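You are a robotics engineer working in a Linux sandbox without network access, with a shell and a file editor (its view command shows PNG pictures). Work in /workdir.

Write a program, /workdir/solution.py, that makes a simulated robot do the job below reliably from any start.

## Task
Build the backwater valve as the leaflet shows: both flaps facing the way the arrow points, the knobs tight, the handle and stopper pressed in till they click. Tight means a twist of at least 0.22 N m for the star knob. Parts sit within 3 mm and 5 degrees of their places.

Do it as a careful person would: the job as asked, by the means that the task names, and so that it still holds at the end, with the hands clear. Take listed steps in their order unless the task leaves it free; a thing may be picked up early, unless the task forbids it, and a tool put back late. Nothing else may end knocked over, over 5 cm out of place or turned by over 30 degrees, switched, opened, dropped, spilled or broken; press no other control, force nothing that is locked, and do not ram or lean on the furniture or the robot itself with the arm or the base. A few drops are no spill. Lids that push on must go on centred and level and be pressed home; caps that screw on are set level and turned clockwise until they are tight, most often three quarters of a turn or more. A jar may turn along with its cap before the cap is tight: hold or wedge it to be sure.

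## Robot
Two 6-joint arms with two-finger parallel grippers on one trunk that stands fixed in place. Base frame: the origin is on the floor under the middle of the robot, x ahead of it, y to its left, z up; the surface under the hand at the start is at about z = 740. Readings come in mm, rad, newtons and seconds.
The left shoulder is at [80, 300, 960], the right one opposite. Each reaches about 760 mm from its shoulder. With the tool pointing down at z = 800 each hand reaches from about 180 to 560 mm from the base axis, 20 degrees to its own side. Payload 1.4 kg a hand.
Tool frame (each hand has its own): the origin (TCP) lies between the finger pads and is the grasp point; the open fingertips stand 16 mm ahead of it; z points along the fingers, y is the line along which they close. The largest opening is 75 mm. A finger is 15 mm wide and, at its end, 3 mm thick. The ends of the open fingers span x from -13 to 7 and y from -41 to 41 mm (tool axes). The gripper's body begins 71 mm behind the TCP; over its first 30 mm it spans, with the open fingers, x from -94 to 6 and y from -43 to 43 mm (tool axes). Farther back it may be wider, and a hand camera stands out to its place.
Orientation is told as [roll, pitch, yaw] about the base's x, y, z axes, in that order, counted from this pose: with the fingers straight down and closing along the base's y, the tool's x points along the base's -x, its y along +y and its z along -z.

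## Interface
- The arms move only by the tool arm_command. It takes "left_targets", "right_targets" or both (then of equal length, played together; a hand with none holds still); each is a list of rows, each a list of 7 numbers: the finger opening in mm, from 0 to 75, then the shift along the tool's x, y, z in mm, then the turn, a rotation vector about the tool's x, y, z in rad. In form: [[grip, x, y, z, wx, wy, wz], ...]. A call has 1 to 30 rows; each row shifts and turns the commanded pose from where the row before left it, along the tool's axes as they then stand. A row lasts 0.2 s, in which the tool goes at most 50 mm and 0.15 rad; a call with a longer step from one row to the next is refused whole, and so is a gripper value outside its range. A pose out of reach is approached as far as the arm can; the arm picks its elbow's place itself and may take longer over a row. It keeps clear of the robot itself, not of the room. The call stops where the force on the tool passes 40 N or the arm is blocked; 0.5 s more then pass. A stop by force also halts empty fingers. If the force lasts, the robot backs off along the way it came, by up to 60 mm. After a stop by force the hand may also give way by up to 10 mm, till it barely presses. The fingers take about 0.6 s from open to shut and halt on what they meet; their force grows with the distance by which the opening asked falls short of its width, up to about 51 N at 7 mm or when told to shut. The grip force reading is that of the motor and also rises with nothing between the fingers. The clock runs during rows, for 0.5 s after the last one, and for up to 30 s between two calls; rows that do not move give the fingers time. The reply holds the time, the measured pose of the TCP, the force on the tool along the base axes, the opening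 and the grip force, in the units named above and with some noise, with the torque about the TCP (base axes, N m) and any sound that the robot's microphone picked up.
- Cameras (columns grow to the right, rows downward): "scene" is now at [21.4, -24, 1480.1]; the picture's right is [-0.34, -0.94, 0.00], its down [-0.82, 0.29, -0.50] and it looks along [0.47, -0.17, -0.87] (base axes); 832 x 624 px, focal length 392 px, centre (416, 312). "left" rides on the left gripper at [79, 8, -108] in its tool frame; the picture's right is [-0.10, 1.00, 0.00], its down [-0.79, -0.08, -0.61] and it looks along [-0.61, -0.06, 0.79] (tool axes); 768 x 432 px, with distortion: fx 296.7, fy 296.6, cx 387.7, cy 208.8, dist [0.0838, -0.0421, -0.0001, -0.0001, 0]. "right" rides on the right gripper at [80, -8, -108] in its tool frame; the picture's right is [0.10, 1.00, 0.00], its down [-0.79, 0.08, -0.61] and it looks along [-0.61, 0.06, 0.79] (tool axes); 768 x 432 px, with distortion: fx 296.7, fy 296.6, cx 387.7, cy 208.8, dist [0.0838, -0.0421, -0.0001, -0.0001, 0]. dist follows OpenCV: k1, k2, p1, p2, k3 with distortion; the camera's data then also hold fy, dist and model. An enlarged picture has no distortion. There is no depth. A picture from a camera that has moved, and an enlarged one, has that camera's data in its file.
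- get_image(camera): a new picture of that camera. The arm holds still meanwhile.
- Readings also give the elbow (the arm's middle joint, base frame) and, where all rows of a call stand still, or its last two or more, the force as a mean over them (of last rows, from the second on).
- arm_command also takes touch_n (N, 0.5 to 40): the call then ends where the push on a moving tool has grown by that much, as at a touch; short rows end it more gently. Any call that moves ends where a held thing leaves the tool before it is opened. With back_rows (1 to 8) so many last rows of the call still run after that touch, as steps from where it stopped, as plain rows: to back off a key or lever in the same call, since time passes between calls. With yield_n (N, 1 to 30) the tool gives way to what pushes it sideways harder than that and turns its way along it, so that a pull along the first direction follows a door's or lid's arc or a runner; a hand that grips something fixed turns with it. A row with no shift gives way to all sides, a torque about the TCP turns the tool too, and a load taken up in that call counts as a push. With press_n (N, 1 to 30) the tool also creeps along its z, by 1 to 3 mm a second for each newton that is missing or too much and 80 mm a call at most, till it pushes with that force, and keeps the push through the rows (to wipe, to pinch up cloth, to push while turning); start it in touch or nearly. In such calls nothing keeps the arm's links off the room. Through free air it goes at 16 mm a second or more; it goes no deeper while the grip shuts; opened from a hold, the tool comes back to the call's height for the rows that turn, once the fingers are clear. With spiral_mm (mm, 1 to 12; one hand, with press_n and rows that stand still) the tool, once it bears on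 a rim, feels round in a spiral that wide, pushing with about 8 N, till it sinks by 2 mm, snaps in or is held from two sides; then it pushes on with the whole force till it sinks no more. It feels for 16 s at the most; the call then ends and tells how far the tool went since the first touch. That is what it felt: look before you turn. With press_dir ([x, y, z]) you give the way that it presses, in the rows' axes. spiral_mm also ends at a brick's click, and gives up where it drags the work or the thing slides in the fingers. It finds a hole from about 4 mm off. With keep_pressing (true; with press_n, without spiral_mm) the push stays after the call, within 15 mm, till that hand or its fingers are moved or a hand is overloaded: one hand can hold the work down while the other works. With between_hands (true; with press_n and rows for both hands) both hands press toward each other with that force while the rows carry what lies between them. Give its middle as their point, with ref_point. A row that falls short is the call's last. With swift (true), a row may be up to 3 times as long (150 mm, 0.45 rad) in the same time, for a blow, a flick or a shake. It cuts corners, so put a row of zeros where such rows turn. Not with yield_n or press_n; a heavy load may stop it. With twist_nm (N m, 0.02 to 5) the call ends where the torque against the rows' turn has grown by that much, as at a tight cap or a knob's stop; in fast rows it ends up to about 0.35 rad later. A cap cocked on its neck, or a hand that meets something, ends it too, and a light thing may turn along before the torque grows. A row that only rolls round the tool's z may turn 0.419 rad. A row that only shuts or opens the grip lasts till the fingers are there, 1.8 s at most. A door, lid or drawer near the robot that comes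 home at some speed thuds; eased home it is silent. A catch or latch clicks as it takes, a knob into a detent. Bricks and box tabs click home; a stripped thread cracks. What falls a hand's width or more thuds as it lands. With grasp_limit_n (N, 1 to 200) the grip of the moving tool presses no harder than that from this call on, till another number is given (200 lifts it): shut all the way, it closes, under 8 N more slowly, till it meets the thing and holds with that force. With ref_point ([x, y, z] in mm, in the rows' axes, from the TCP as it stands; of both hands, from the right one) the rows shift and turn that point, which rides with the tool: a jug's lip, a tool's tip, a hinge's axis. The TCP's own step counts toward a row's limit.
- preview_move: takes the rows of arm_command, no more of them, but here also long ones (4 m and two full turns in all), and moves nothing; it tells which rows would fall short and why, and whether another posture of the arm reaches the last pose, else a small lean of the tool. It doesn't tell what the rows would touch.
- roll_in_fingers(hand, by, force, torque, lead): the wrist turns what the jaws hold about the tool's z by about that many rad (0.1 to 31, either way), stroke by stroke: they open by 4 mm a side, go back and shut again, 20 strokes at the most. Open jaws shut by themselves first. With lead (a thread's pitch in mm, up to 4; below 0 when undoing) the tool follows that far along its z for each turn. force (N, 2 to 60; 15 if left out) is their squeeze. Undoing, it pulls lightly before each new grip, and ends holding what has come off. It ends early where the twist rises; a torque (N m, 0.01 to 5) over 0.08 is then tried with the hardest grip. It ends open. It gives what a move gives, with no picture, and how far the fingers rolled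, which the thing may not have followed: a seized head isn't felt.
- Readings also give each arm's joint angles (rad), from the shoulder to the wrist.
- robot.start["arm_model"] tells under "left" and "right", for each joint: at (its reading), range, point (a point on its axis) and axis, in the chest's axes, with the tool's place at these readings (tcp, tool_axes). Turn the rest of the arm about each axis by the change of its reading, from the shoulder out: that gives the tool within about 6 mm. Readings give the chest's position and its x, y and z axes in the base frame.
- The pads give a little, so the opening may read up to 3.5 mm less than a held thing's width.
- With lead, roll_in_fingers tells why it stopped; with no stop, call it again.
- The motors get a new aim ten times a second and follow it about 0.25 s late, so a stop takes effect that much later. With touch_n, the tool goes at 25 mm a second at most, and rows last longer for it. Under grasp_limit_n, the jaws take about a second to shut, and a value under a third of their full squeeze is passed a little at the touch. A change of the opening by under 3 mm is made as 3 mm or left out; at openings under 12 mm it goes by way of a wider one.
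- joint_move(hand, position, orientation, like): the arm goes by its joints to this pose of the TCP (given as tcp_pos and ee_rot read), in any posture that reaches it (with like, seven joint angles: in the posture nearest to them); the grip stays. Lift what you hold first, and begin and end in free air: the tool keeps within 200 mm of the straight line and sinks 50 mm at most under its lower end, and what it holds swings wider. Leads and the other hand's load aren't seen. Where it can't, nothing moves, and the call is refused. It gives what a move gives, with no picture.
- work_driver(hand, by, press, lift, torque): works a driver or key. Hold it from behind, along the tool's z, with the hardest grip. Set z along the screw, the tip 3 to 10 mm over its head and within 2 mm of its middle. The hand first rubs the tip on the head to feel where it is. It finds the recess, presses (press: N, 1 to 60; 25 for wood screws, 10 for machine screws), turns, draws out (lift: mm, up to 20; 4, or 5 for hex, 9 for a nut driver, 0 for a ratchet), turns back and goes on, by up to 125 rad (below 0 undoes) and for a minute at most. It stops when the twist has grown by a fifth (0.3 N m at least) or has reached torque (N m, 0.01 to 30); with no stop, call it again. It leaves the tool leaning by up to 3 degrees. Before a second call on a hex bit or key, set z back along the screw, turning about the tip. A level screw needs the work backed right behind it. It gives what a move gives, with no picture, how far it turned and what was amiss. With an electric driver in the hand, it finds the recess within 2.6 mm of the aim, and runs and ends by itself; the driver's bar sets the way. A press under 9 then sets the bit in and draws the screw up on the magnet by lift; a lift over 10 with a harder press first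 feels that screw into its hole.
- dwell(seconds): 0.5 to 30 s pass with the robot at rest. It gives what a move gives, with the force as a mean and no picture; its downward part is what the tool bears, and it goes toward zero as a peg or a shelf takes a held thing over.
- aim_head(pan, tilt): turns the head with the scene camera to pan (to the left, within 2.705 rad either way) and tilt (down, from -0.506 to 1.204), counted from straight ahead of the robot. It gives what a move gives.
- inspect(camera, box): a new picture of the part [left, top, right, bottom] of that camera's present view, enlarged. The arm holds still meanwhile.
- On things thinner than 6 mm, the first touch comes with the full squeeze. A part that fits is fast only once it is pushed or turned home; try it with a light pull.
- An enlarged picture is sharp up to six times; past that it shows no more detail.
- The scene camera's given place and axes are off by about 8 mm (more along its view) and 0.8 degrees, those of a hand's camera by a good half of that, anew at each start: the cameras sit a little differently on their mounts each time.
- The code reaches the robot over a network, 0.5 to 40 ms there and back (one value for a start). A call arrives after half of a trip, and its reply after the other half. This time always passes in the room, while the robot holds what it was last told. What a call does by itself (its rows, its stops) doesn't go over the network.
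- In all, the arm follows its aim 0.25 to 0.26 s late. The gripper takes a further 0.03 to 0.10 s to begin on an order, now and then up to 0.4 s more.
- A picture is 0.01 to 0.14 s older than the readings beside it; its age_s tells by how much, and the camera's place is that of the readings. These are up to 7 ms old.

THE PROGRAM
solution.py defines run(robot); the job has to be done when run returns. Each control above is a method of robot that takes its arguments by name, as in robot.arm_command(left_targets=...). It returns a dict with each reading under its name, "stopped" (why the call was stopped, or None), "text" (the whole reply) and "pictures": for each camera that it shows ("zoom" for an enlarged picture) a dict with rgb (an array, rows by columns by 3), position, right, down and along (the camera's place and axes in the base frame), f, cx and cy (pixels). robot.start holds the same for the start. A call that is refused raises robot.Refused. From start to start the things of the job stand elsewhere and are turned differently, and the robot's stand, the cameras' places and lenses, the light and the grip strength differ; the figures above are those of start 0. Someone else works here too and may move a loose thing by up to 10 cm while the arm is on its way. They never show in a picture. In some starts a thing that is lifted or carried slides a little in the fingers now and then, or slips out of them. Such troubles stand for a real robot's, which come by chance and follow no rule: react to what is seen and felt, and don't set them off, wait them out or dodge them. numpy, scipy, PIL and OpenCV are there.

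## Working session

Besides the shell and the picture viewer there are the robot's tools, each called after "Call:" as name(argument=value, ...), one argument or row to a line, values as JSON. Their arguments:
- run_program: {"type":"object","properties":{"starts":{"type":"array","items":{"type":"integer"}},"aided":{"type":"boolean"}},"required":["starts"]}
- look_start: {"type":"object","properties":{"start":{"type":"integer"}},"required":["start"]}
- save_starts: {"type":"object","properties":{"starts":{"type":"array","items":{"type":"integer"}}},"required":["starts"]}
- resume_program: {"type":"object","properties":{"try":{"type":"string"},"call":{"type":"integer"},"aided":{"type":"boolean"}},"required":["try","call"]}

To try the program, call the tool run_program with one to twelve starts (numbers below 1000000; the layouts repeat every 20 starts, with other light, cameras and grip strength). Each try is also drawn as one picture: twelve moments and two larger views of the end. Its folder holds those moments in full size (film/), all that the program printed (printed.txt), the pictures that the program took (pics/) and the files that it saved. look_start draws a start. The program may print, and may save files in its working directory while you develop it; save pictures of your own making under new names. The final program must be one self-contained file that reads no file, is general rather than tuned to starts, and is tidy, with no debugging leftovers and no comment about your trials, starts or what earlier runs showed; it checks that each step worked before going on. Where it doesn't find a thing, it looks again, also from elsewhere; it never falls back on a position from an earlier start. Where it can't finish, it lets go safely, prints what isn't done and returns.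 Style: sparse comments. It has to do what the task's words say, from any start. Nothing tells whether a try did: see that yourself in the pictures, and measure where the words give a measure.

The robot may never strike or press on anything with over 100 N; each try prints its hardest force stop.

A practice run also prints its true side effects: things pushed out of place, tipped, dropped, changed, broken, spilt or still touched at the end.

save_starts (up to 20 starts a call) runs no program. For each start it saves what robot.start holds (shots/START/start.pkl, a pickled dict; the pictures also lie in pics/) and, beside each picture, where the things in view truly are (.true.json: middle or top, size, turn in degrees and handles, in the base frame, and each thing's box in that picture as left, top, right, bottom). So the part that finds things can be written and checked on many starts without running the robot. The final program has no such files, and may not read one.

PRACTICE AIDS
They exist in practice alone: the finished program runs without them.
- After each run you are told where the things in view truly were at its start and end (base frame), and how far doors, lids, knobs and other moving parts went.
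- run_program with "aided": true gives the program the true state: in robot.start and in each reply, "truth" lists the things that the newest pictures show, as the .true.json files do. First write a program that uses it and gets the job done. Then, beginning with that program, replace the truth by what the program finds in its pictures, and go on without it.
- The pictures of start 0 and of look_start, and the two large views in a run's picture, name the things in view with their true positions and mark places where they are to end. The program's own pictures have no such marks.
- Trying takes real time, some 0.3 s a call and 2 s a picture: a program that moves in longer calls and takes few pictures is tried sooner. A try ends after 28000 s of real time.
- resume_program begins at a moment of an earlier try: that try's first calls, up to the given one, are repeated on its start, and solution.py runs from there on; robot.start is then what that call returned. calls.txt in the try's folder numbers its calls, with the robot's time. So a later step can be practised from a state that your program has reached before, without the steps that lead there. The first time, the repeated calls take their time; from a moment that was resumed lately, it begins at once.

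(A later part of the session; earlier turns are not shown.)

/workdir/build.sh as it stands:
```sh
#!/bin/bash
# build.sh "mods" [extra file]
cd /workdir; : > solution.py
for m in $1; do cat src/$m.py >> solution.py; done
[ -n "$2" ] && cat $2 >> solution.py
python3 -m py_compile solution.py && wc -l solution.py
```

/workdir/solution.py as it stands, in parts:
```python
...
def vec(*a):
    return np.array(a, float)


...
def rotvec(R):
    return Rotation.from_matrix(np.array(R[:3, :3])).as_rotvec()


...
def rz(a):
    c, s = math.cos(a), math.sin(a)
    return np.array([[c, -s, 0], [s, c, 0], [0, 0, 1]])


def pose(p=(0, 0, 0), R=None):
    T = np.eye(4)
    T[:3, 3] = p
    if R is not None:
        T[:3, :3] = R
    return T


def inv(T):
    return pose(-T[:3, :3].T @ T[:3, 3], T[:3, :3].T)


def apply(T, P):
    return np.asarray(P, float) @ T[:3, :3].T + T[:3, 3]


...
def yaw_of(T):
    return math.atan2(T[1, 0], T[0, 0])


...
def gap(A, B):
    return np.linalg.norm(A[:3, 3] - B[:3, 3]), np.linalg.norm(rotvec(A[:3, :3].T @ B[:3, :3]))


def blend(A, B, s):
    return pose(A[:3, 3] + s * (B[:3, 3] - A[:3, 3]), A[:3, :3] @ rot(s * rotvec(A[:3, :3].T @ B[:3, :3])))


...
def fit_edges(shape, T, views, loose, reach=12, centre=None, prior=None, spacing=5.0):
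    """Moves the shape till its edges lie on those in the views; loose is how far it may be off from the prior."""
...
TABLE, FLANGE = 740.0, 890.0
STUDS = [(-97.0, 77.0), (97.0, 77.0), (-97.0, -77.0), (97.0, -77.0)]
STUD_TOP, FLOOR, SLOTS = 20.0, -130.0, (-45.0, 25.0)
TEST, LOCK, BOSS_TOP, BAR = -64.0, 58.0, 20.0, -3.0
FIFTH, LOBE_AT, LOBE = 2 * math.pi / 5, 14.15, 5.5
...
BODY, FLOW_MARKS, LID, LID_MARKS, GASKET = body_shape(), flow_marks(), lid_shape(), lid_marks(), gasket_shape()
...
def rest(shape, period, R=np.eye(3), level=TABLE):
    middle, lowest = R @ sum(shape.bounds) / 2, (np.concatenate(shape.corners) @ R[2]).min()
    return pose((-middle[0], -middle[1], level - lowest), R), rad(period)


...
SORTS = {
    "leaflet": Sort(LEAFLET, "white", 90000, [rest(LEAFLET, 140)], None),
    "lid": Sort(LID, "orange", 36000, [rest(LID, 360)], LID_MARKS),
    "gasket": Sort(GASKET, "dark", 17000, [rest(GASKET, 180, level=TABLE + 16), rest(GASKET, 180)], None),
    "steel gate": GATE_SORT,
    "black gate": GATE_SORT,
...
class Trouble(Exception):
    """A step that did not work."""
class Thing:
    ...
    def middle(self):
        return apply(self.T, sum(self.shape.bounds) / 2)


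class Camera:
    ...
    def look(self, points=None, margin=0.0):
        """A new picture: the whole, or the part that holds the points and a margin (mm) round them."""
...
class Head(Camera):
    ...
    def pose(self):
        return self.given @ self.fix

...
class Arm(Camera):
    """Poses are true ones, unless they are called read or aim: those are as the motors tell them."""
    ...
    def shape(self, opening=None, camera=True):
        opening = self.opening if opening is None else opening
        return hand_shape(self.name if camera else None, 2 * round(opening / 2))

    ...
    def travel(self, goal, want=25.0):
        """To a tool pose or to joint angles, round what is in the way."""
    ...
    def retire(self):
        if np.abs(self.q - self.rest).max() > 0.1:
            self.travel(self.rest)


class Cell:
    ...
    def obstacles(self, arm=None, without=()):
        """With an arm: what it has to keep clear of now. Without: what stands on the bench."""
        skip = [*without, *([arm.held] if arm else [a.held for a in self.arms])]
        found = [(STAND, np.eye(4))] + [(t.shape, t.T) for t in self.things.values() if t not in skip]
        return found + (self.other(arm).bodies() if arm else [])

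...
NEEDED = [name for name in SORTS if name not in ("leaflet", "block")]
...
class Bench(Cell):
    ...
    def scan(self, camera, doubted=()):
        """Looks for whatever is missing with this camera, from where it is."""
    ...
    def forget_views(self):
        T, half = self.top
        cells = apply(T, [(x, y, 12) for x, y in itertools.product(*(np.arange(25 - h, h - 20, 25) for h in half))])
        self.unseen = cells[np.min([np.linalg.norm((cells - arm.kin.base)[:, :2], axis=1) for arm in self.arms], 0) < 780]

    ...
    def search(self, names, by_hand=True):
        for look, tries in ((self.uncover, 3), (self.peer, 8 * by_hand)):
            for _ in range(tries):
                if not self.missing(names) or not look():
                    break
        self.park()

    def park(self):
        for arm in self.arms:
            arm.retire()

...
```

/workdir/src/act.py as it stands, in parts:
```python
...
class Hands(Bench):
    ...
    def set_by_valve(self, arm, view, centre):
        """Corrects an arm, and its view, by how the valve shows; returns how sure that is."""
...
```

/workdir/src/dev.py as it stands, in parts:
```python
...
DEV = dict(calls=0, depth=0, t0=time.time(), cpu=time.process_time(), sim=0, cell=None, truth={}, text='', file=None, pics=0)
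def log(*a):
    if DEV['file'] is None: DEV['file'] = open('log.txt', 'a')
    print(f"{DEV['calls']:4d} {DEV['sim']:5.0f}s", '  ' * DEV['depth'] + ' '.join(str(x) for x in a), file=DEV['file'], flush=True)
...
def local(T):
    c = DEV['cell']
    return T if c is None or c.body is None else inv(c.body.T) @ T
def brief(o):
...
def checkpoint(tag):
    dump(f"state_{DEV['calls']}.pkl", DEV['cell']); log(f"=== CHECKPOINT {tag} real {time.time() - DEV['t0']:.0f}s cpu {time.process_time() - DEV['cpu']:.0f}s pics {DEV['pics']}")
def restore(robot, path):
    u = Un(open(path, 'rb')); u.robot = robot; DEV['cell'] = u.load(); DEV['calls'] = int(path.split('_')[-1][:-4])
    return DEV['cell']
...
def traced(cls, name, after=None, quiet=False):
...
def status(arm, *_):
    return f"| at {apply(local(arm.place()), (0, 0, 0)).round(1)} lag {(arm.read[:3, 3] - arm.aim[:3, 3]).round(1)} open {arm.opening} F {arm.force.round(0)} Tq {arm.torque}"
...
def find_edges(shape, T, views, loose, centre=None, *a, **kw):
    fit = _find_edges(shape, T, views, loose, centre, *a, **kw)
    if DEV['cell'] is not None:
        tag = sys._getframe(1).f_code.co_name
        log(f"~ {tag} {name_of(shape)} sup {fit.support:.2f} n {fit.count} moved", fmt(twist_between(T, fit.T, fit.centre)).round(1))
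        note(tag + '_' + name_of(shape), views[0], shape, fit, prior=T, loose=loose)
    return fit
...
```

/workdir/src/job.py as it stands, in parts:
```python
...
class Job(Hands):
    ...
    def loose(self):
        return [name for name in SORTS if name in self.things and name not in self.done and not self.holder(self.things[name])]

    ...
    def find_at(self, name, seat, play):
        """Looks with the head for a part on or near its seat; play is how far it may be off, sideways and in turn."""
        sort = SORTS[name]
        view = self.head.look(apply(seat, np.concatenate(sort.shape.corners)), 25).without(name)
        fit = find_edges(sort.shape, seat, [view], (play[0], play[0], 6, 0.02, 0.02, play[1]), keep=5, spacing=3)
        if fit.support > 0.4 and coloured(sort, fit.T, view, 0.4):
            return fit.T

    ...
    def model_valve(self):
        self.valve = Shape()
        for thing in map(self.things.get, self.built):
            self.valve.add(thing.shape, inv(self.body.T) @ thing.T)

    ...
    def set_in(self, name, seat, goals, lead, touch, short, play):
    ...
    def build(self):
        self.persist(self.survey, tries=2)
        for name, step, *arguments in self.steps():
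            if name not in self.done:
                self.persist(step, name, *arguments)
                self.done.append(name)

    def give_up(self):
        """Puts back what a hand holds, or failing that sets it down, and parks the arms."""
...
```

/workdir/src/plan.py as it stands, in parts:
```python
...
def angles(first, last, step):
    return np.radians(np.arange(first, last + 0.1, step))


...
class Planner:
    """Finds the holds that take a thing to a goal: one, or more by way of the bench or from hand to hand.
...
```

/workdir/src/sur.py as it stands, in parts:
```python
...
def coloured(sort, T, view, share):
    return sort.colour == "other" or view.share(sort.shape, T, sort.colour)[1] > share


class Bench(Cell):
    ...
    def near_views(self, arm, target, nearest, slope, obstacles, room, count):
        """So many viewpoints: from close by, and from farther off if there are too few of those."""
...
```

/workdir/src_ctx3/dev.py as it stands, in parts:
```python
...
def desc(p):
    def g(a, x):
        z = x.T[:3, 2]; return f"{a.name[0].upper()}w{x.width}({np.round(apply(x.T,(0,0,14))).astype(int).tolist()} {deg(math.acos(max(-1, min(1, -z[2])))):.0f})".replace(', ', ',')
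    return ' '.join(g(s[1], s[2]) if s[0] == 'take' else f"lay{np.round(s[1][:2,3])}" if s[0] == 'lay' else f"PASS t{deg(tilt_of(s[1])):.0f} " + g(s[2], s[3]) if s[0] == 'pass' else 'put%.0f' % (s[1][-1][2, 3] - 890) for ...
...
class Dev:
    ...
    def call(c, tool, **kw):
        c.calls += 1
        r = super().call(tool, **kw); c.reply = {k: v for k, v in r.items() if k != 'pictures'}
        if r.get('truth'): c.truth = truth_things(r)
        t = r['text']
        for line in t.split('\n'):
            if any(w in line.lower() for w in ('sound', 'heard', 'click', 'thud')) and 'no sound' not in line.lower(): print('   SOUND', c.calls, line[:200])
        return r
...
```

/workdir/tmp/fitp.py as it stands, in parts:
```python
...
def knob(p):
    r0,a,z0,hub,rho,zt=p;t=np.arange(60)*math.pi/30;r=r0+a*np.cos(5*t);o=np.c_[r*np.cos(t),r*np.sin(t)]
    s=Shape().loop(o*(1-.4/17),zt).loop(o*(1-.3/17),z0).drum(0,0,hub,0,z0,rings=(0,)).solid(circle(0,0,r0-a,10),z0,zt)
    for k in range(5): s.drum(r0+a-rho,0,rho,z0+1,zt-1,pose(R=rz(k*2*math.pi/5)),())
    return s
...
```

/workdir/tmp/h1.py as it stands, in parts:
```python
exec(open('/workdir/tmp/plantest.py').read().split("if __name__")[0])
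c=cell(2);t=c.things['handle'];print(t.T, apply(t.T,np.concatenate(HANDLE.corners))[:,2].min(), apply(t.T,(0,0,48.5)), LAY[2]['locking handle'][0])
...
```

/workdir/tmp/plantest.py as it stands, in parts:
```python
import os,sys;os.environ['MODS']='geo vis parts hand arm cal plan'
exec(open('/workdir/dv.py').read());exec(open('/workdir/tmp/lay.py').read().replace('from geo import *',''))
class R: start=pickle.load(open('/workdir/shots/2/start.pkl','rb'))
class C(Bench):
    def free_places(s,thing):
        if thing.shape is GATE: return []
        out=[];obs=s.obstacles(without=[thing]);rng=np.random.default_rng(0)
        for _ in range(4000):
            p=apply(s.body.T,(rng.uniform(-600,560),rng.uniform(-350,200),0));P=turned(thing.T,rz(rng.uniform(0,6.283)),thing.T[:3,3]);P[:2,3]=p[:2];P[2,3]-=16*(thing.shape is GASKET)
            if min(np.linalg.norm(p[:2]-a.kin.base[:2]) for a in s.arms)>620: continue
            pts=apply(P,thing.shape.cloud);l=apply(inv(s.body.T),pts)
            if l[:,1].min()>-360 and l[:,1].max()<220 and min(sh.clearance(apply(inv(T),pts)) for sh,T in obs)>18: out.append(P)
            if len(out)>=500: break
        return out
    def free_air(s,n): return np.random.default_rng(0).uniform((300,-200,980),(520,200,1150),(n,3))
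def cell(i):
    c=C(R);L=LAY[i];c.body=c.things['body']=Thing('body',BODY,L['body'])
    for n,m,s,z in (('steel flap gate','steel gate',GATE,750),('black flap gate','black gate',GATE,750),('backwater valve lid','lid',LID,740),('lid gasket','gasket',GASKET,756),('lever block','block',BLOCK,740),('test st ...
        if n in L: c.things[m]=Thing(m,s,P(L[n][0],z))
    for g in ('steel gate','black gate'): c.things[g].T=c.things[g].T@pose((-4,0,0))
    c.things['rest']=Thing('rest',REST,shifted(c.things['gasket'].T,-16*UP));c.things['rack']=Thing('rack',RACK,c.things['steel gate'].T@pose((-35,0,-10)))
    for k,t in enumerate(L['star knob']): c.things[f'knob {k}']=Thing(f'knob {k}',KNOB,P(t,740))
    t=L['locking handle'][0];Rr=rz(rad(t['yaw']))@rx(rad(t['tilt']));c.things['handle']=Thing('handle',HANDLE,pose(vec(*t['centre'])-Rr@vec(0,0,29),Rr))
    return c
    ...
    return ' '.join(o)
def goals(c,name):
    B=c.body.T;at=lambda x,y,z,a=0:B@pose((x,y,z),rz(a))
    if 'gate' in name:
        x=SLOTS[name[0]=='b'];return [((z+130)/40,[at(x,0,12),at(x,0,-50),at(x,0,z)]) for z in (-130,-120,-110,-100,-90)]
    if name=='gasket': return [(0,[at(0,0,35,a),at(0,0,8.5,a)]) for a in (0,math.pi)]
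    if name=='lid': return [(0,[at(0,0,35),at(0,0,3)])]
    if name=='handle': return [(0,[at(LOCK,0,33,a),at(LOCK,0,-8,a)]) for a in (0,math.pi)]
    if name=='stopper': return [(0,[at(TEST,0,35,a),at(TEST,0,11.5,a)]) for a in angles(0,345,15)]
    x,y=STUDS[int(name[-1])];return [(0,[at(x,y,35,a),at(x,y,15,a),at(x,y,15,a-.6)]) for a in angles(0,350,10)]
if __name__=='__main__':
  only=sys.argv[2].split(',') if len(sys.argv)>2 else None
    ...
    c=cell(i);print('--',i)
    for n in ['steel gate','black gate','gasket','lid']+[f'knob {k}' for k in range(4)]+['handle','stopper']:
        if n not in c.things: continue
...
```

```bash
cd /workdir && cat > tmp/ed.py <<'E'
class Ed:
    def __init__(s,name): s.p=f'/workdir/src/{name}.py';s.s=open(s.p).read()
    def __call__(s,a,b):
        assert s.s.count(a)==1,(s.p,s.s.count(a),a)
        s.s=s.s.replace(a,b);open(s.p,'w').write(s.s);return s
    def between(s,a,b,new):
        i=s.s.index(a);j=s.s.index(b,i+1);s.s=s.s[:i]+new+s.s[j:];open(s.p,'w').write(s.s);return s
E
python3 - <<'E'
exec(open('/workdir/tmp/ed.py').read())
e=Ed('arm')
e.between('    def send(self','    def travel(','''    def send(self, aims, grips=None, **options):
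        """Returns why the move was cut short, if it was."""
        rows, last = [], self.aim
        for aim, grip in zip(aims, grips or [self.grip] * len(aims)):
            d, a = gap(last, aim)
            n = int(max(d / 48, a / 0.147)) + 1
            rows, last = rows + [(grip, blend(last, aim, k / n)) for k in range(1, n + 1)], aim
        for k in range(0, len(rows), 30):
            grips, part = zip(*rows[k:k + 30])
            steps = [inv(a) @ b for a, b in zip((self.aim, *part), part)]
            targets = [[float(v) for v in (grip, *D[:3, 3], *rotvec(D))] for grip, D in zip(grips, steps)]
            reply = self.cell.call("arm_command", **{self.name + "_targets": targets}, **options)
            self.aim = self.read if reply["stopped"] or "out of reach" in reply["text"] else part[-1]
            if reply["stopped"]:
                return reply["stopped"]

''')
e('''            if off < within or off > most or k == tries:
                return off
''','''            if off < within or off > most or k == tries:
                self.aim = blend(goal, self.read, 0.5)
                return off
''')
e=Ed('job')
e.between('    def find_at(','    def model_valve(','''    def valve_views(self, points):
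        """Close views of these points on the valve: from the head, then from the hands."""
        yield self.head.look(points, 25)
        for arm in sorted(self.arms, key=lambda arm: math.dist(arm.kin.base, points[0])):
            for q in [] if arm.held else self.near_views(arm, points.mean(0), 200, 0.6, self.obstacles(arm), 60, 2)[:1]:
                arm.travel(q, 50)
                view = arm.look(np.r_[points, self.at(0, 0, 0)[None, :3, 3]], 70)
                self.set_by_valve(arm, view, points.mean(0))
                arm.retire()
                yield view

    def examine(self, name, seat, play):
        """Looks for a part on or near its seat, and tells whether it sits right; play is how it may shift and turn there."""
        sort, (shift, turn) = SORTS[name], play
        corners, thing = np.concatenate(sort.shape.corners), self.things.pop(name, None) or Thing(name, sort.shape, seat)
        for view in self.valve_views(apply(seat, corners)):
            fit = find_edges(sort.shape, seat, [view], (shift, shift, 6, 0.02, 0.02, turn), keep=5, spacing=3)
            if fit.support > 0.42 and coloured(sort, fit.T, view, 0.4):
                thing.T, self.things[name] = fit.T, thing
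                right = pose(seat[:3, 3], rz(yaw_of(fit.T if turn > 0.1 else seat)))
                if np.linalg.norm(thing.corners() - apply(right, corners), axis=1).max() < 2.8:
                    thing.T = fit_edges(sort.shape, fit.T, [view], (shift, shift, 0.1, 0.001, 0.001, turn), 3, prior=right, spacing=3).T
                    return True
        return False

    def locate(self, name, seat, play):
        """Brings what is known of the bench up to date, and returns the part."""
        self.park()
        self.forget_views()
        self.scan(self.head, [other for other in self.loose() if self.things[other].T[2, 3] < TABLE + 80])
        self.search(NEEDED)
        if name not in self.things:
            self.examine(name, seat, play)
        if name not in self.things:
            raise Trouble(f"the {name} was not found")
        return self.things[name]

    def check(self, name, seat, play):
        if not self.examine(name, seat, play):
            raise Trouble(f"the {name} does not sit in its place")

''')
e('''        self.check(thing, seat, play)
        return name

    def fit_gate''','''        self.check(name, seat, play)

    def fit_gate''')
e('''        return self.set_in(name, self.at(x, 0, FLOOR)''','''        self.set_in(name, self.at(x, 0, FLOOR)''')
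e('''        self.model_valve()
        return name
''','''        self.model_valve()
''')
e('''        self.check(knob, pose(seat[:3, 3], knob.T[:3, :3]), play)
        return name
''','''        self.check(name, pose(seat[:3, 3], knob.T[:3, :3]), play)
''')
e('''        thing = self.locate(name, seat, play)
        if name not in self.clicked''','''        thing, self.heard = self.locate(name, seat, play), ""
        if name not in self.clicked''')
e('''        self.check(thing, seat @ pose(R=rz(math.pi * round(yaw_of(inv(seat) @ thing.T) / math.pi))), play)
''','''        self.check(name, seat, play)
''')
e('''did not click")
        return name
''','''did not click")
''')
s=open('/workdir/src/dev.py').read()
s+='''for n in ('grab', 'take', 'lay', 'hand_over', 'line_up', 'put', 'leave', 'clear_off', 'post_watcher', 'locate', 'examine', 'screw', 'press', 'hold_in_place', 'recover', 'give_up'): traced(globals().get('Job'), n)
traced(globals().get('Job'), 'spot', None, True)
def true_at(c, thing):
    """Truth against the believed middle, corrected by the survey's offset (aided runs only)."""
    key = {'steel gate': 'steel flap', 'black gate': 'black flap', 'lid': 'valve lid', 'gasket': 'lid gasket', 'stopper': 'stopper', 'handle': 'handle'}.get(thing.name, 'star knob')
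    ts = [t for t in DEV['truth'] if key in t['name']]
    if not ts: return ''
    t = min(ts, key=lambda t: math.dist(t['centre'], thing.middle()))
    return f"true {t['centre']} y{t['yaw']} t{t.get('tilt')}"
traced(globals().get('Job'), 'gauge', lambda c, r, arm, lead, w: f"{brief(arm.held.T)} lead {apply(local(arm.held.T), lead).round(1).tolist()} {true_at(c, arm.held)}")
traced(globals().get('Job'), 'clasp', lambda c, r, arm, *a: status(arm), True)
if 'Job' in globals():
    _solve = Planner.solve
    def solve(self, **kw):
        t = time.process_time()
        try: plan = _solve(self, **kw)
        except Trouble:
            log('NO PLAN', self.thing.name, brief(self.thing.T), 'pick', np.isfinite(self.rest[0]).sum(), 'put', np.isfinite(self.put.min(0)).sum()); raise
        log(f'PLAN {self.thing.name} {self.total:.1f} cpu {time.process_time() - t:.1f}:', ' '.join(brief(s) if s[0] != 'put' else 'put ' + brief(s[1][2 % len(s[1])]) for s in plan)); return plan
    Planner.solve = solve
    _persist = Job.persist
    def persist(self, step, *a, **kw):
        if a: log('=== STEP', a[0])
        r = _persist(self, step, *a, **kw)
        if a:
            self.done.append(a[0]); checkpoint(a[0] + ' done'); self.done.pop()
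        return r
    Job.persist = persist
    _send = Arm.send
    def send(self, aims, grips=None, **kw):
        r = _send(self, aims, grips, **kw)
        if 'twist_nm' in kw or 'press_n' in kw: log('send', {k: v for k, v in kw.items() if k != 'press_dir'}, status(self))
        return r
    Arm.send = send
    _run = run
    def run(robot):
        try: _run(robot)
        except Exception: log(traceback.format_exc()); print(traceback.format_exc()[-600:]); checkpoint('crash')
        print('calls', DEV['calls'], 'pics', DEV['pics'], 'real', round(time.time() - DEV['t0']))
    def resume(robot, path):
        global Job
        job = restore(robot, path); job.survey = lambda: None; real = Job
        class Pk2: pass
        try:
            for name, step, *arguments in job.steps():
                if name not in job.done:
                    job.__dict__.pop('survey', None); job.persist(step, name, *arguments); job.done.append(name)
            print('built')
        except Trouble as why: print('Stopped', why); job.give_up()
        except Exception: log(traceback.format_exc()); print(traceback.format_exc()[-600:]); checkpoint('crash')
'''
open('/workdir/src/dev.py','w').write(s)
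E
cat > b.sh <<'E'
#!/bin/bash
# dev build; optional extra file
/workdir/build.sh "geo vis parts hand arm sur plan act job dev" $1
E
chmod +x b.sh && ./b.sh && python3 -m pyflakes solution.py 2>/dev/null | head
python3 - <<'E'
s=open('/workdir/tmp/plantest.py').read()
s=s.replace("'geo vis parts hand arm cal plan'","'geo vis parts hand arm sur plan act job'")
i=s.index('class C(');j=s.index('def cell(')
s=s[:i]+"C=Job\n"+s[j:]
s=s.replace("c.things['body']=Thing('body',BODY,L['body'])","c.things['body']=Thing('body',BODY,L['body']);c.top=(L['body']@pose((0,110,-150)),vec(640,370))")
s=s.replace("f'knob {k}']=Thing(f'knob {k}'","f'knob {k+1}']=Thing(f'knob {k+1}'").replace("[f'knob {k}' for k in range(4)]","KNOBS")
i=s.index('def goals(');j=s.index("if __name__")
s=s[:i]+'''def goals(c,name):
    at=c.at
    if 'gate' in name:
        x=SLOTS[name[0]=='b'];return [((e+130)/40,[at(x,0,z) for z in (22,8,e)]) for e in (-130,-120,-110,-100,-90)]
    if name=='gasket': return [(0,[at(0,0,z,a) for z in (42,25,8.5)]) for a in (0,math.pi)]
    if name=='lid': return [(0,[at(0,0,z) for z in (42,25,3)])]
    if name=='handle': return [(0,[at(LOCK,0,z,a) for z in (43,27,-9)]) for a in (0,math.pi)]
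    if name=='stopper': return [(0,[at(TEST,0,z,a) for z in (43,27,10.5)]) for a in angles(0,345,15)]
    x,y=STUDS[int(name[-1])-1];return [(0,[at(x,y,z,a-t) for z,t in ((40,0),(24,0),(12,0),(11,FIFTH/2),(11,FIFTH))]) for a in angles(0,348,12)]
'''+s[j:]
s=s.replace("w{x.width}","w{x.width:.0f}")
open('/workdir/tmp/plantest.py','w').write(s)
E
time python3 tmp/plantest.py 2,4,13,15
```

```text
2352 solution.py
-- 2
  steel gate 4.5 2.5s Rw44([-7,0,125] 90) PASS t39 Lw6([0,-41,97] 68) put-90
  black gate 5.3 1.8s Lw44([-7,0,125] 90) PASS t101 Rw6([0,-41,97] 38) put-110
  gasket     0.2 0.4s Rw28([96,0,-1] 30) put8
  lid        2.7 0.5s Rw14([-3,-5,16] 23) lay[ 502. -451.] Rw14([-3,9,18] 38) put3
  knob 1     0.2 0.1s Lw37([0,-2,12] 52) put11
  knob 2     0.2 0.1s Rw37([0,-1,12] 45) put11
  knob 3     0.1 0.1s Lw37([-2,1,10] 23) put11
  knob 4     0.1 0.2s Rw37([0,-2,11] 30) put11
  handle     4.0 3.2s Rw11([0,-5,18] 60) lay[ 563. -280.] Rw56([0,-3,47] 75) put-9
  stopper    0.1 1.4s Lw26([0,0,23] 52) put10
-- 4
  steel gate 6.4 2.2s Lw44([-3,0,123] 23) PASS t57 Rw6([0,41,97] 90) PASS t80 Lw14([0,5,116] 30) put-130
  black gate 4.4 1.6s Lw14([0,-5,116] 30) PASS t73 Rw6([0,-41,97] 75) put-90
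  gasket     0.2 0.3s Lw26([0,77,-1] 23) put8
  lid        5.5 0.6s Lw23([58,0,15] 30) lay[152. 790.] Lw14([-3,2,15] 8) put3
  knob 1     0.1 0.2s Lw37([-2,-2,10] 23) put11
  knob 2     0.1 0.1s Lw37([-2,-2,10] 23) put11
  knob 3     0.0 0.1s Lw37([1,4,8] 0) put11
  handle     3.6 3.6s Lw11([0,-5,21] 90) lay[-33. 658.] Lw56([0,-3,47] 82) put-9
  stopper    0.1 0.5s Lw26([0,0,23] 52) put10
-- 13
  steel gate 1.1 0.0s Lw6([0,-41,97] 8) put-130
  black gate 6.4 1.9s Lw44([-3,0,123] 23) PASS t57 Rw6([0,41,97] 90) PASS t80 Lw14([0,5,116] 30) put-130
  gasket     0.2 0.4s Lw28([-96,0,-3] 8) put8
  lid        0.0 0.0s Lw14([-3,5,16] 23) put3
  knob 1     0.1 0.5s Lw37([-2,0,12] 38) put11
  knob 2     0.2 0.5s Lw37([-1,-1,12] 45) put11
  knob 3     0.0 0.1s Lw37([-3,-2,8] 0) put11
  handle     4.0 1.7s Lw11([0,-3,24] 150) lay[-22. 639.] Lw56([0,-3,47] 75) put-9
  stopper    0.0 5.1s Lw26([0,0,20] 15) put10
-- 15
  steel gate 0.0 0.0s Rw44([-5,0,125] 45) put-130
  black gate 6.4 1.7s Rw44([-6,0,125] 68) PASS t78 Lw6([0,41,97] 23) PASS t93 Rw14([0,9,118] 60) put-130
  gasket     0.2 0.5s Rw28([96,0,-3] 8) put8
  lid        0.0 0.0s Rw14([-3,2,15] 8) put3
  knob 1     0.2 0.3s Rw37([-2,0,12] 38) put11
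  knob 2     0.0 0.1s Rw37([-3,-2,9] 8) put11
  knob 3     0.5 1.1s Rw37([-4,3,10] 15) put11
  handle     3.3 1.9s Rw56([0,-3,48] 98) lay[ -88. -697.] Rw56([0,-2,46] 60) put-9
  stopper    0.0 4.0s Rw26([0,0,20] 15) put10
real	0m39.733s
user	0m39.885s
sys	0m0.560s
```

Call:
run_program(
  starts=[2,13,15,0],
  aided=true,
)

```text
start 2: the program ran to its end; ended at 245 s after 129 calls; force stops 0; side effects: none; picture: runs/017_start2/film.png
truly, at the start (base frame, mm): steel flap gate middle [567.0, 204.0, 815.0], turned -178.0 degrees; black flap gate middle [637.0, 206.0, 815.0], turned -178.0 degrees; lid gasket middle [404.0, 229.0, 757.0], turned -90.0 degrees; backwater valve lid middle [600.0, -415.0, 758.0], turned 85.0 degrees; star knob middle [350.0, 65.0, 753.0], turned 76.0 degrees; star knob middle [357.0, -31.0, 753.0], turned 53.0 degrees; star knob middle [398.0, -177.0, 753.0], turned 10.0 degrees; star knob middle [416.0, 48.0, 753.0], turned -129.0 degrees; locking handle middle [481.0, -221.0, 752.0], turned -95.0 degrees; test stopper middle [434.0, -75.0, 756.0], turned -91.0 degrees; lever block middle [415.0, -290.0, 757.0], turned -90.0 degrees; gasket rest middle [404.0, 229.0, 748.0], turned -90.0 degrees; gate rack middle [607.0, 205.0, 762.0], turned 2.0 degrees
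truly, at the end (base frame, mm): steel flap gate middle [570.0, 2.0, 823.0], turned -90.0 degrees; black flap gate middle [636.0, 205.0, 815.0], turned -178.0 degrees; lid gasket middle [404.0, 229.0, 757.0], turned -90.0 degrees; backwater valve lid middle [600.0, -415.0, 758.0], turned 85.0 degrees; star knob middle [350.0, 65.0, 753.0], turned 76.0 degrees; star knob middle [357.0, -31.0, 753.0], turned 53.0 degrees; star knob middle [398.0, -177.0, 753.0], turned 10.0 degrees; star knob middle [416.0, 48.0, 753.0], turned -129.0 degrees; locking handle middle [481.0, -221.0, 752.0], turned -95.0 degrees; test stopper middle [434.0, -75.0, 756.0], turned -91.0 degrees
the steel gate does not sit in its place; trying again
the steel gate does not sit in its place; trying again
the steel gate does not sit in its place; trying again
the steel gate does not sit in its place; trying again
the steel gate does not sit in its place; trying again
Stopped: the steel gate does not sit in its place. Not done: steel gate, black gate, gasket, lid, knob 1, knob 2, knob 3, knob 4, handle, stopper.
calls 129 pics 60 real 268

start 13: the program ran to its end; ended at 315 s after 163 calls; force stops 0; side effects: none; picture: runs/017_start13/film.png
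truly, at the start (base frame, mm): steel flap gate middle [223.0, 718.0, 815.0], turned -123.0 degrees; black flap gate middle [261.0, 777.0, 815.0], turned -123.0 degrees; lid gasket middle [61.0, 534.0, 757.0], turned -39.0 degrees; backwater valve lid middle [593.0, 235.0, 758.0], turned -46.0 degrees; star knob middle [319.0, 292.0, 753.0], turned 9.0 degrees; star knob middle [351.0, 638.0, 753.0], turned -161.0 degrees; star knob middle [334.0, 152.0, 753.0], turned -44.0 degrees; locking handle middle [675.0, 64.0, 752.0], turned 42.0 degrees; test stopper middle [474.0, 64.0, 756.0], turned -63.0 degrees; lever block middle [428.0, 159.0, 757.0], turned -45.0 degrees; backwater valve leaflet middle [760.0, 456.0, 873.0], turned -62.0 degrees
truly, at the end (base frame, mm): steel flap gate middle [331.0, 476.0, 823.0], turned -45.0 degrees; black flap gate middle [261.0, 777.0, 815.0], turned -123.0 degrees; lid gasket middle [61.0, 534.0, 757.0], turned -39.0 degrees; backwater valve lid middle [593.0, 235.0, 758.0], turned -46.0 degrees; star knob middle [228.0, 392.0, 753.0], turned -59.0 degrees; star knob middle [319.0, 292.0, 753.0], turned 9.0 degrees; star knob middle [351.0, 638.0, 753.0], turned -161.0 degrees; star knob middle [334.0, 152.0, 753.0], turned -44.0 degrees; locking handle middle [675.0, 64.0, 752.0], turned 42.0 degrees; test stopper middle [474.0, 64.0, 756.0], turned -63.0 degrees; gasket rest middle [61.0, 534.0, 748.0], turned -39.0 degrees; gate rack middle [245.0, 751.0, 762.0], turned 57.0 degrees
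the steel gate does not sit in its place; trying again
no clear way for the left arm; trying again
the steel gate does not sit in its place; trying again
the steel gate does not sit in its place; trying again
the steel gate does not sit in its place; trying again
Stopped: the steel gate does not sit in its place. Not done: steel gate, black gate, gasket, lid, knob 1, knob 2, knob 3, knob 4, handle, stopper.
calls 163 pics 78 real 354

start 15: the program ran to its end; ended at 233 s after 129 calls; force stops 0; side effects: none; picture: runs/017_start15/film.png
truly, at the start (base frame, mm): steel flap gate middle [653.0, -296.0, 815.0], turned 144.0 degrees; black flap gate middle [709.0, -337.0, 815.0], turned 144.0 degrees; lid gasket middle [506.0, -167.0, 757.0], turned -166.0 degrees; backwater valve lid middle [133.0, -705.0, 758.0], turned -140.0 degrees; star knob middle [291.0, -312.0, 753.0], turned 1.0 degrees; star knob middle [233.0, -264.0, 753.0], turned 58.0 degrees; star knob middle [203.0, -335.0, 753.0], turned 76.0 degrees; locking handle middle [352.0, -625.0, 752.0], turned 61.0 degrees; test stopper middle [-28.0, -609.0, 756.0], turned -125.0 degrees; lever block middle [88.0, -499.0, 757.0], turned -135.0 degrees; backwater valve leaflet middle [381.0, -843.0, 873.0], turned -143.0 degrees
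truly, at the end (base frame, mm): steel flap gate middle [405.0, -402.0, 823.0], turned -135.0 degrees; black flap gate middle [709.0, -337.0, 815.0], turned 144.0 degrees; lid gasket middle [506.0, -167.0, 757.0], turned -166.0 degrees; backwater valve lid middle [133.0, -705.0, 758.0], turned -140.0 degrees; star knob middle [291.0, -312.0, 753.0], turned 1.0 degrees; star knob middle [233.0, -264.0, 753.0], turned 58.0 degrees; star knob middle [203.0, -335.0, 753.0], turned 76.0 degrees; locking handle middle [352.0, -625.0, 752.0], turned 61.0 degrees; test stopper middle [-28.0, -609.0, 756.0], turned -125.0 degrees; backwater valve leaflet middle [381.0, -843.0, 873.0], turned -143.0 degrees
the steel gate does not sit in its place; trying again
the steel gate does not sit in its place; trying again
the steel gate does not sit in its place; trying again
the steel gate does not sit in its place; trying again
the steel gate does not sit in its place; trying again
Stopped: the steel gate does not sit in its place. Not done: steel gate, black gate, gasket, lid, knob 1, knob 2, knob 3, knob 4, handle, stopper.
calls 129 pics 65 real 242

start 0: the program ran to its end; ended at 1336 s after 577 calls; force stops 0; side effects: none; picture: runs/017_start0/film.png
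truly, at the start (base frame, mm): steel flap gate middle [507.0, 26.0, 815.0], turned 149.0 degrees; black flap gate middle [567.0, -10.0, 815.0], turned 149.0 degrees; lid gasket middle [316.0, -26.0, 757.0], turned -89.0 degrees; backwater valve lid middle [491.0, -680.0, 758.0], turned -89.0 degrees; star knob middle [324.0, -227.0, 753.0], turned 170.0 degrees; star knob middle [346.0, -496.0, 753.0], turned -99.0 degrees; star knob middle [633.0, -273.0, 753.0], turned 78.0 degrees; star knob middle [340.0, -401.0, 753.0], turned -122.0 degrees; locking handle middle [270.0, -476.0, 752.0], turned -80.0 degrees; gasket rest middle [316.0, -26.0, 748.0], turned -89.0 degrees; lever block middle [315.0, -590.0, 757.0], turned -90.0 degrees; gate rack middle [541.0, 6.0, 762.0], turned -31.0 degrees
truly, at the end (base frame, mm): steel flap gate middle [471.0, -297.0, 823.0], turned -90.0 degrees; black flap gate middle [470.0, -367.0, 823.0], turned -90.0 degrees; lid gasket middle [470.0, -339.0, 891.0], turned -90.0 degrees; backwater valve lid middle [470.0, -339.0, 911.0], turned -90.0 degrees; star knob middle [547.0, -244.0, 914.0], turned -80.0 degrees; star knob middle [547.0, -438.0, 914.0], turned -97.0 degrees; star knob middle [633.0, -273.0, 753.0], turned 78.0 degrees; star knob middle [392.0, -244.0, 914.0], turned -120.0 degrees; locking handle middle [270.0, -476.0, 752.0], turned -80.0 degrees; test stopper middle [345.0, -720.0, 756.0], turned -109.0 degrees; lever block middle [315.0, -590.0, 757.0], turned -90.0 degrees
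no way found to bring the knob 4 to its place; trying again
no way found to bring the knob 4 to its place; trying again
no way found to bring the knob 4 to its place; trying again
no way found to bring the knob 4 to its place; trying again
no way found to bring the knob 4 to its place; trying again
Stopped: no way found to bring the knob 4 to its place. Not done: knob 4, handle, stopper.
calls 577 pics 152 real 1272
```

```bash
cd /workdir && awk '/=== STEP steel/{f=1} f' runs/017_start2/log.txt | cut -c1-210 | head -120
```

```text
  58   106s === STEP steel gate
  58   106s locate steel gate <-45.0,0.0,-130.0 y-0 t0> (0.70 0.01)
  58   106s   scan scene (leaflet lid gasket steel gate black gate knob 1 knob 2 knob 3)
  59   106s     review . (leaflet lid gasket steel gate black gate knob 1 knob 2 knob 3)
  59   106s       ~ review LEAFLET sup 0.85 n 148 moved [ 0.   0.   0.2 -0.1  0.1 -0.5]
  59   106s       ~ review LID sup 0.81 n 214 moved [-0.1  0.1  0.1 -0.  -0.  -0.1]
  59   106s       ~ review GASKET sup 0.87 n 275 moved [-0.6 -0.1 -0.3 -0.1  0.   0. ]
  59   106s       ~ review GATE sup 0.64 n 118 moved [ 0.  -0.8  0.1 -0.  -0.   1. ]
  59   106s       ~ review KNOB sup 0.93 n 27 moved [ 0.  -0.1 -0.   0.   0.  -0.1]
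  59   106s       ~ review KNOB sup 0.91 n 28 moved [-0.   0.1 -0.  -0.   0.   0.2]
  59   106s       ~ review KNOB sup 0.90 n 27 moved [-0.2 -0.  -0.   0.   0.  -0.3]
  59   106s       ~ review KNOB sup 0.90 n 30 moved [-0.4 -0.2 -0.  -0.   0.   0.2]
  59   106s       ~ review HANDLE sup 0.85 n 45 moved [-1.   0.2 -0.1  0.   0.   0.3]
  59   106s       ~ review STOPPER sup 0.76 n 45 moved [-0.5  0.1 -0.   0.   0.   0. ]
  59   106s       ~ review BLOCK sup 0.79 n 65 moved [ 0.1  0.  -0.  -0.  -0.  -0.4]
  59   106s   search (lid gasket steel gate black gate knob 1 knob 2 knob 3 knob 4)
  59   106s `locate -> steel gate  
  59   106s put steel gate ((0.00 (<-45.0,0.0,22.0 y-0 t0> <-45.0,0.0,8.0 y-0 t0> <-45.0,0.0,-130.0 y-0 t0>)) (0.25 (<-45.0,0.0,22.0 y-0 t0> <-45.0,0.0,8.0 y-0 t0> <-45.0,0.0,-120.0 y-0 t0>)) (0.50 (<-45.0,0.0,
  59   106s   PLAN steel gate 4.5 cpu 2.7: (take right w44([-7,0,125] 82)) (pass <-192.2,-198.7,43.0 y-5 t39> left w6([0,-41,97] 68)) put <-45.0,0.0,-90.0 y-0 t0>
  59   106s   take steel gate right w44([-7,0,125] 82)
  59   106s     grab steel gate right w44([-7,0,125] 82)
  60   111s       R fingers 58.00 -> None | at [ 506.6 -419.5  194.9] lag [ 1.5 -3.4 -2.1] open 58.1 F [-0. -0. -1.] Tq [-0.03 -0.01 -0.04] 
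  62   122s       R travel <-242.0,-56.0,38.1 y-88 t96> -> None | at [-244.9  -59.5   40.1] lag [-3.5  2.8  2.1] open 58.1 F [-2. -2. -0.] Tq [ 0.02  0.01 -0.01] 
  63   122s         ~ spot GATE sup 0.78 n 209 moved [-1.8  0.2  1.2 -0.1  0.1  2.2]
  63   122s       spot right steel gate (8 8 2.50 0.01 0.01 0.10) -> <-244.0,0.4,-139.2 y-86 t2>  
  64   125s       R glide <-242.4,-27.4,6.0 y-85 t96> 60 touch_n=14 -> None | at [-247.2  -33.4    7.2] lag [-6.   4.7  1.2] open 58.1 F [-0. -1.  1.] Tq [0.06 0.04 0.  ] 
  67   128s       R settle <-242.4,-27.4,6.0 y-85 t96> 1.20 -> 1.20 | at [-242.4  -28.3    4.4] lag [-0.4  0.  -0.8] open 58.1 F [1. 1. 1.] Tq [ 0.04  0.01 -0.03] 
  68   128s         ~ spot GATE sup 0.62 n 324 moved [ 2.6  0.3  0.4  0.3 -1.  -2. ]
  68   128s       spot right steel gate (8 8 2.50 0.01 0.01 0.10) -> <-244.6,4.1,-138.8 y-88 t3>  
  69   130s       R glide <-243.8,-9.2,-12.2 y-90 t95> 25 touch_n=14 -> None | at [-244.    -9.2  -10.6] lag [0.1 0.3 1.6] open 58.1 F [-1. -1.  0.] Tq [ 0.03 -0.02  0.04] 
  69   130s       R settle <-243.8,-9.2,-12.2 y-90 t95> 1.20 -> 0.87 | at [-244.    -9.2  -10.6] lag [0.  0.1 0.8] open 58.1 F [-1. -1.  0.] Tq [ 0.03 -0.02  0.04] 
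  70   132s         R fingers 0 -> None | at [-243.8   -9.3  -10.2] lag [-0.1 -0.1  1.2] open 43.2 F [2. 1. 1.] Tq [-0.09 -0.04 -0.02] 
  70   132s       clasp right steel gate w44([-7,0,125] 82) -> None | at [-243.8   -9.3  -10.2] lag [-0.1 -0.1  1.2] open 43.2 F [2. 1. 1.] Tq [-0.09 -0.04 -0.02] 
  70   132s     `grab -> True  
  71   134s     R glide <-243.8,-9.3,39.8 y-90 t94> 50 -> None | at [-242.7  -10.3   29.1] lag [ -1.   -1.2 -10.6] open 43.2 F [-0. -1. -3.] Tq [-0.04  0.04 -0.02] 
  72   135s     R settle <-243.8,-9.3,39.8 y-90 t94> 4 tries=2 -> 0.36 | at [-243.8   -9.5   40.3] lag [-0.1  0.   0.2] open 43.2 F [ 3.  3. -3.] Tq [-0.01  0.05 -0.03] 
  73   135s     ~ regard GATE sup 0.70 n 351 moved [ 0.5 -0.2 -0.4  0.  -1.8 -0.4]
  73   135s     ~ regard GATE sup 0.70 n 352 moved [ 0.5 -0.2 -0.4  0.  -1.8 -0.4]
  73   135s   PLAN steel gate 4.4 cpu 1.9: (pass <-192.2,-198.7,43.0 y-5 t39> left w6([0,-41,97] 68)) put <-45.0,0.0,-90.0 y-0 t0>
  73   135s   hand_over right <-192.2,-198.7,43.0 y-5 t39> left w6([0,-41,97] 68)
  74   144s     R travel <-209.6,-121.8,146.5 y-61 t114> -> None | at [-206.8 -122.9  144.9] lag [-0.9 -2.6 -1.7] open 43.2 F [ 1.  1. -1.] Tq [ 0.02 -0.11 -0.01] 
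  75   144s     ~ regard GATE sup 0.61 n 368 moved [-0.2  0.3 -0.7  1.  -0.6 -1.4]
  75   144s     ~ regard GATE sup 0.61 n 370 moved [-0.1  0.3 -0.7  1.  -0.5 -1.4]
  76   145s     L fingers 26 -> None | at [-577.5 -426.5  196.8] lag [-5.1 -2.9  0.1] open 26.5 F [ 0. -0.  1.] Tq [-0.01  0.    0.  ] 
  77   149s     L travel <-239.8,-213.4,197.3 y-85 t143> -> None | at [-241.1 -213.7  197.1] lag [-0.3  1.3 -0.3] open 26.5 F [-0.  0.  0.] Tq [ 0.    0.   -0.03] 
  78   149s       ~ spot GATE sup 0.83 n 372 moved [-6.3  0.5  0.  -1.9  0.5  0.9]
  78   149s     spot left steel gate (5 5 5 0.02 0.02 0.02) -> <-188.8,-204.0,40.1 y-5 t38>  
  79   151s     L glide <-229.3,-195.0,169.6 y-85 t143> 60 touch_n=14 -> None | at [-229.7 -196.1  171.2] lag [-1.1  0.4  1.6] open 26.5 F [-0.  0.  0.] Tq [ 0.08  0.   -0.02] 
  81   153s     L settle <-229.3,-195.0,169.6 y-85 t143> 1.20 -> 0.86 | at [-229.6 -194.9  168. ] lag [ 0.   0.1 -0.8] open 26.5 F [ 1. -1.  0.] Tq [0.04 0.04 0.02] 
  82   153s       ~ spot GATE sup 0.80 n 373 moved [ 1.   0.5  0.1 -0.   0.2  0. ]
  82   153s     spot left steel gate (5 5 5 0.02 0.02 0.02) -> <-191.1,-196.5,39.7 y-6 t37>  
  83   155s     L glide <-222.0,-181.8,149.8 y-85 t143> 25 touch_n=14 -> None | at [-221.  -183.3  148.9] lag [-1.4 -1.  -0.8] open 26.5 F [-0.  1.  0.] Tq [0.   0.03 0.01] 
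  84   156s     L settle <-222.0,-181.8,149.8 y-85 t143> 1.20 -> 0.43 | at [-222.2 -181.8  150.4] lag [0.  0.1 0.3] open 26.5 F [ 0.  1. -2.] Tq [-0.02  0.   -0.01] 
  85   157s       L fingers 0 -> None | at [-222.7 -181.6  150.2] lag [0.1 0.6 0.1] open 5.8 F [-1. -2. -1.] Tq [ 0.18 -0.06  0.08] 
  85   157s     clasp left steel gate w6([0,-41,97] 68) -> None | at [-222.7 -181.6  150.2] lag [0.1 0.6 0.1] open 5.8 F [-1. -2. -1.] Tq [ 0.18 -0.06  0.08] 
  86   158s     R fingers 63.70 -> None | at [-207.2 -123.8  150.8] lag [-1.8 -2.2  4.2] open 63.2 F [-1. -1.  0.] Tq [ 0.    0.   -0.03] 
  87   160s     R glide <-152.0,-123.8,174.3 y-62 t113> -> None | at [-150.1 -125.9  178.8] lag [-1.8 -1.7  4.4] open 63.2 F [ 2.  1. -0.] Tq [0.01 0.04 0.01] 
  89   168s     R travel [-1.2 -0.3  1.7  1.2  0.   0. ] -> None | at [ 505.3 -419.4  196.9] lag [ 1.5 -2.1  0. ] open 63.2 F [-0.  1. -1.] Tq [0.02 0.01 0.01] 
  90   168s     ~ regard GATE sup 0.80 n 290 moved [-0.   0.5  0.1 -0.1 -0.3  0.2]
  90   168s     ~ regard GATE sup 0.80 n 287 moved [-0.4  0.5  0.1 -0.1 -0.5  0.2]
  90   168s   PLAN steel gate 1.4 cpu 0.0: put <-45.0,0.0,-90.0 y-0 t0>
  91   172s   L travel <-44.6,-53.9,124.8 y-90 t113> -> None | at [-44.5 -56.4 123.9] lag [-2.5 -0.1 -1. ] open 5.8 F [ 0.  0. -2.] Tq [ 0.01  0.14 -0.03] 
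  91   172s   post_watcher left (<-45.0,0.0,22.0 y-0 t0> <-45.0,0.0,8.0 y-0 t0> <-45.0,0.0,-90.0 y-0 t0>) [..]
  93   184s     R travel [ 0.15  0.97  0.53  1.21 -0.95 -1.35] 40 -> None | at [ 69.2  21.6 110.8] lag [-1.1  0.3 -1.2] open 63.2 F [-0. -1. -0.] Tq [ 0.01  0.   -0.01] 
  93   184s   `post_watcher -> right  cpu 3.8
  93   184s   gauge left [..] right
  94   184s     ~ regard GATE sup 0.75 n 228 moved [ 0.5  0.2 -0.  -0.2 -0.4 -0.2]
  94   184s     ~ regard GATE sup 0.75 n 226 moved [ 0.4  0.2  0.  -0.2 -0.5 -0.2]
  94   184s     ~ set_by_valve BODY sup 0.90 n 129 moved [-0.   1.   0.8  0.  -0.2  0.2]
  95   184s     ~ set_by_valve BODY sup 0.93 n 166 moved [-0.1  1.7  1.3  0.1  0.1  0.2]
  95   184s     ~ gauge GATE sup 0.75 n 391 moved [ 2.8  1.4  0.1  0.1  0.1 -0.2]
  95   184s   `gauge -> None <-46.2,-0.6,18.6 y-2 t1> lead [[-47.9, -62.6, 19.7], [-44.6, 61.3, 17.5], [-45.4, 0.1, 58.6]] true [571.0, 1.0, 974.0] y-91.0 t2 
  95   184s   line_up left <-45.0,0.0,8.0 y-0 t0> [..] right
  96   186s     L glide <-45.1,-56.6,111.4 y-90 t113> 40 -> None | at [-44.1 -58.2 109.6] lag [-1.5 -1.  -1.8] open 5.8 F [ 0.  0. -1.] Tq [ 0.06  0.09 -0.03] 
  98   187s     L settle <-45.1,-56.6,111.4 y-90 t113> 1.00 [..] 3 -> 0.79 | at [-45.1 -56.2 111.5] lag [0.2 0.  0. ] open 5.8 F [ 1. -0. -3.] Tq [ 0.02  0.13 -0.01] 
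  98   187s     gauge left [..] right
  99   187s       ~ regard GATE sup 0.76 n 231 moved [-1.   0.3 -0.1 -0.2  0.7 -0.2]
  99   187s       ~ regard GATE sup 0.75 n 232 moved [-2.2  0.4 -0.5 -0.2  0.2 -0.2]
  99   187s       ~ set_by_valve BODY sup 0.93 n 157 moved [-1.1 -0.6  1.1 -0.1  0.1  0.1]
 100   187s       ~ set_by_valve BODY sup 0.90 n 131 moved [-0.  -0.1  0.   0.1  0.   0. ]
 100   187s       ~ gauge GATE sup 0.74 n 419 moved [ 0.1 -0.3  0.3  0.3 -0.7  0.2]
 100   187s     `gauge -> None <-45.9,1.1,7.5 y0 t0> lead [[-45.8, -60.9, 7.2], [-46.0, 63.1, 7.7], [-45.8, 0.9, 47.5]] true [571.0, 2.0, 963.0] y-89.0 t0 
 101   189s     L glide <-45.0,-55.9,111.5 y-90 t113> 40 -> None | at [-44.9 -55.5 111.6] lag [ 0.3 -0.1  0. ] open 5.8 F [-0.  0. -2.] Tq [0.   0.17 0.01] 
 104   192s     L settle <-45.0,-55.9,111.5 y-90 t113> 1.00 [..] 3 -> 0.43 | at [-44.8 -56.1 111.9] lag [-0.1 -0.1  0.2] open 5.8 F [-3.  3. -3.] Tq [-0.01  0.1  -0.01] 
 104   192s     gauge left [..] right
 105   192s       ~ regard GATE sup 0.75 n 230 moved [-0.4  0.2 -0.4 -0.2  0.6 -0.2]
 105   192s       ~ regard GATE sup 0.75 n 229 moved [-0.9  0.3 -0.3 -0.2  0.5 -0.1]
 105   192s       ~ set_by_valve BODY sup 0.93 n 150 moved [-0.7 -0.6 -0.3  0.1  0.1  0. ]
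 106   192s       ~ set_by_valve BODY sup 0.92 n 129 moved [ 0.  -0.1  0.   0.   0.   0. ]
 106   192s       ~ gauge GATE sup 0.74 n 417 moved [ 0.1 -0.2  0.7  0.3 -0.6  0.2]
 106   192s     `gauge -> None <-45.2,0.5,9.1 y0 t0> lead [[-45.2, -61.5, 8.9], [-45.3, 62.5, 9.3], [-45.3, 0.3, 49.1]] true [571.0, 2.0, 965.0] y-89.0 t0 
 108   194s     L settle <-45.0,-55.6,111.7 y-90 t113> 0.60 [..] 8 -> 0.51 | at [-45.1 -55.4 111.3] lag [ 0.1  0.  -0.2] open 5.8 F [-1.  1. -3.] Tq [ 0.03  0.08 -0.01] 
 110   202s   L glide <-45.0,-55.6,13.7 y-90 t113> 15 touch_n=12 -> None | at [-46.7 -54.7  19.5] lag [0.8 1.7 5.7] open 5.8 F [-2.  0.  1.] Tq [ 0.    0.05 -0.21] 
 110   202s   gauge left [..] right
 111   202s     ~ regard GATE sup 0.00 n 0 moved [  2.4 -14.1   1.9  -1.7  -0.1  -1.3]
 111   202s     ~ regard GATE sup 0.77 n 14 moved [-2.2  0.4  0.  -0.4  0.8 -0.5]
 111   202s     ~ set_by_valve BODY sup 0.67 n 278 moved [-4.6  1.  -0.1 -0.   0.1 -0.3]
 112   202s     ~ set_by_valve BODY sup 0.89 n 149 moved [ 0.3  0.1 -0.   0.2  0.1 -0.1]
 112   202s     ~ gauge GATE sup 0.67 n 476 moved [-2.5 -1.1 -0.  -0.2 -0.8 -1. ]
 112   202s   `gauge -> None <-45.8,1.3,-83.9 y-1 t1> lead [[-46.7, -60.7, -84.1], [-44.9, 63.3, -83.6], [-45.3, 1.1, -43.9]] true [571.0, 2.0, 872.0] y-90.0 t1 
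 112   202s `put -> (left (<-45.0,0.0,22.0 y-0 t0> <-45.0,0.0,8.0 y-0 t0> <-45.0,0.0,-90.0 y-0 t0>))  cpu 14.2
 113   204s L fingers 16.30 -> None | at [-40.8 -48.4  24.4] lag [ 4.6 -2.3 10.9] open 16.7 F [-0.  1.  0.] Tq [ 0.03  0.03 -0.01] 
 113   204s leave left
 114   205s   L glide <-40.5,-76.6,65.8 y-87 t112> -> None | at [-39.5 -75.5  64.7] lag [ 1. -1. -1.] open 16.7 F [ 0. -1. -1.] Tq [0.01 0.01 0.  ] 
 116   213s   R travel [-1.2 -0.3  1.7  1.2  0.   0. ] -> None | at [ 504.1 -418.9  194.5] lag [ 2.  -0.9 -2.4] open 63.2 F [-0. -1. -0.] Tq [ 0.01  0.02 -0.01] 
 118   221s   L travel [ 1.2 -0.3  1.7  1.2  0.   0. ] -> None | at [-581.1 -421.   197.1] lag [0.4 0.7 0.4] open 16.7 F [1. 1. 1.] Tq [ 0.05 -0.02  0.02] 
 118   221s examine steel gate <-45.0,0.0,-130.0 y-0 t0> (0.70 0.01)
 119   221s   ~ examine GATE sup 0.73 n 386 moved [-0.2 -0.5 -3.2 -0.6  0.7  0. ]
 119   221s `examine -> False  cpu 4.2
 119   221s recover
 119   221s   clear_off left
 119   221s   clear_off right
 119   221s   clear_off left
 119   221s   clear_off right
 119   221s locate steel gate <-45.0,0.0,-130.0 y-0 t0> (0.70 0.01)
 119   221s   scan scene (leaflet lid gasket steel gate black gate knob 1 knob 2 knob 3)
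 120   221s     review . (leaflet lid gasket steel gate black gate knob 1 knob 2 knob 3)
 120   221s       ~ review LEAFLET sup 0.85 n 148 moved [ 0.   0.   0.2 -0.1  0.1 -0.4]
 120   221s       ~ review LID sup 0.81 n 214 moved [-0.1  0.1  0.1 -0.  -0.  -0.1]
 120   221s       ~ review GASKET sup 0.87 n 275 moved [-0.6 -0.1 -0.3 -0.1  0.   0. ]
```

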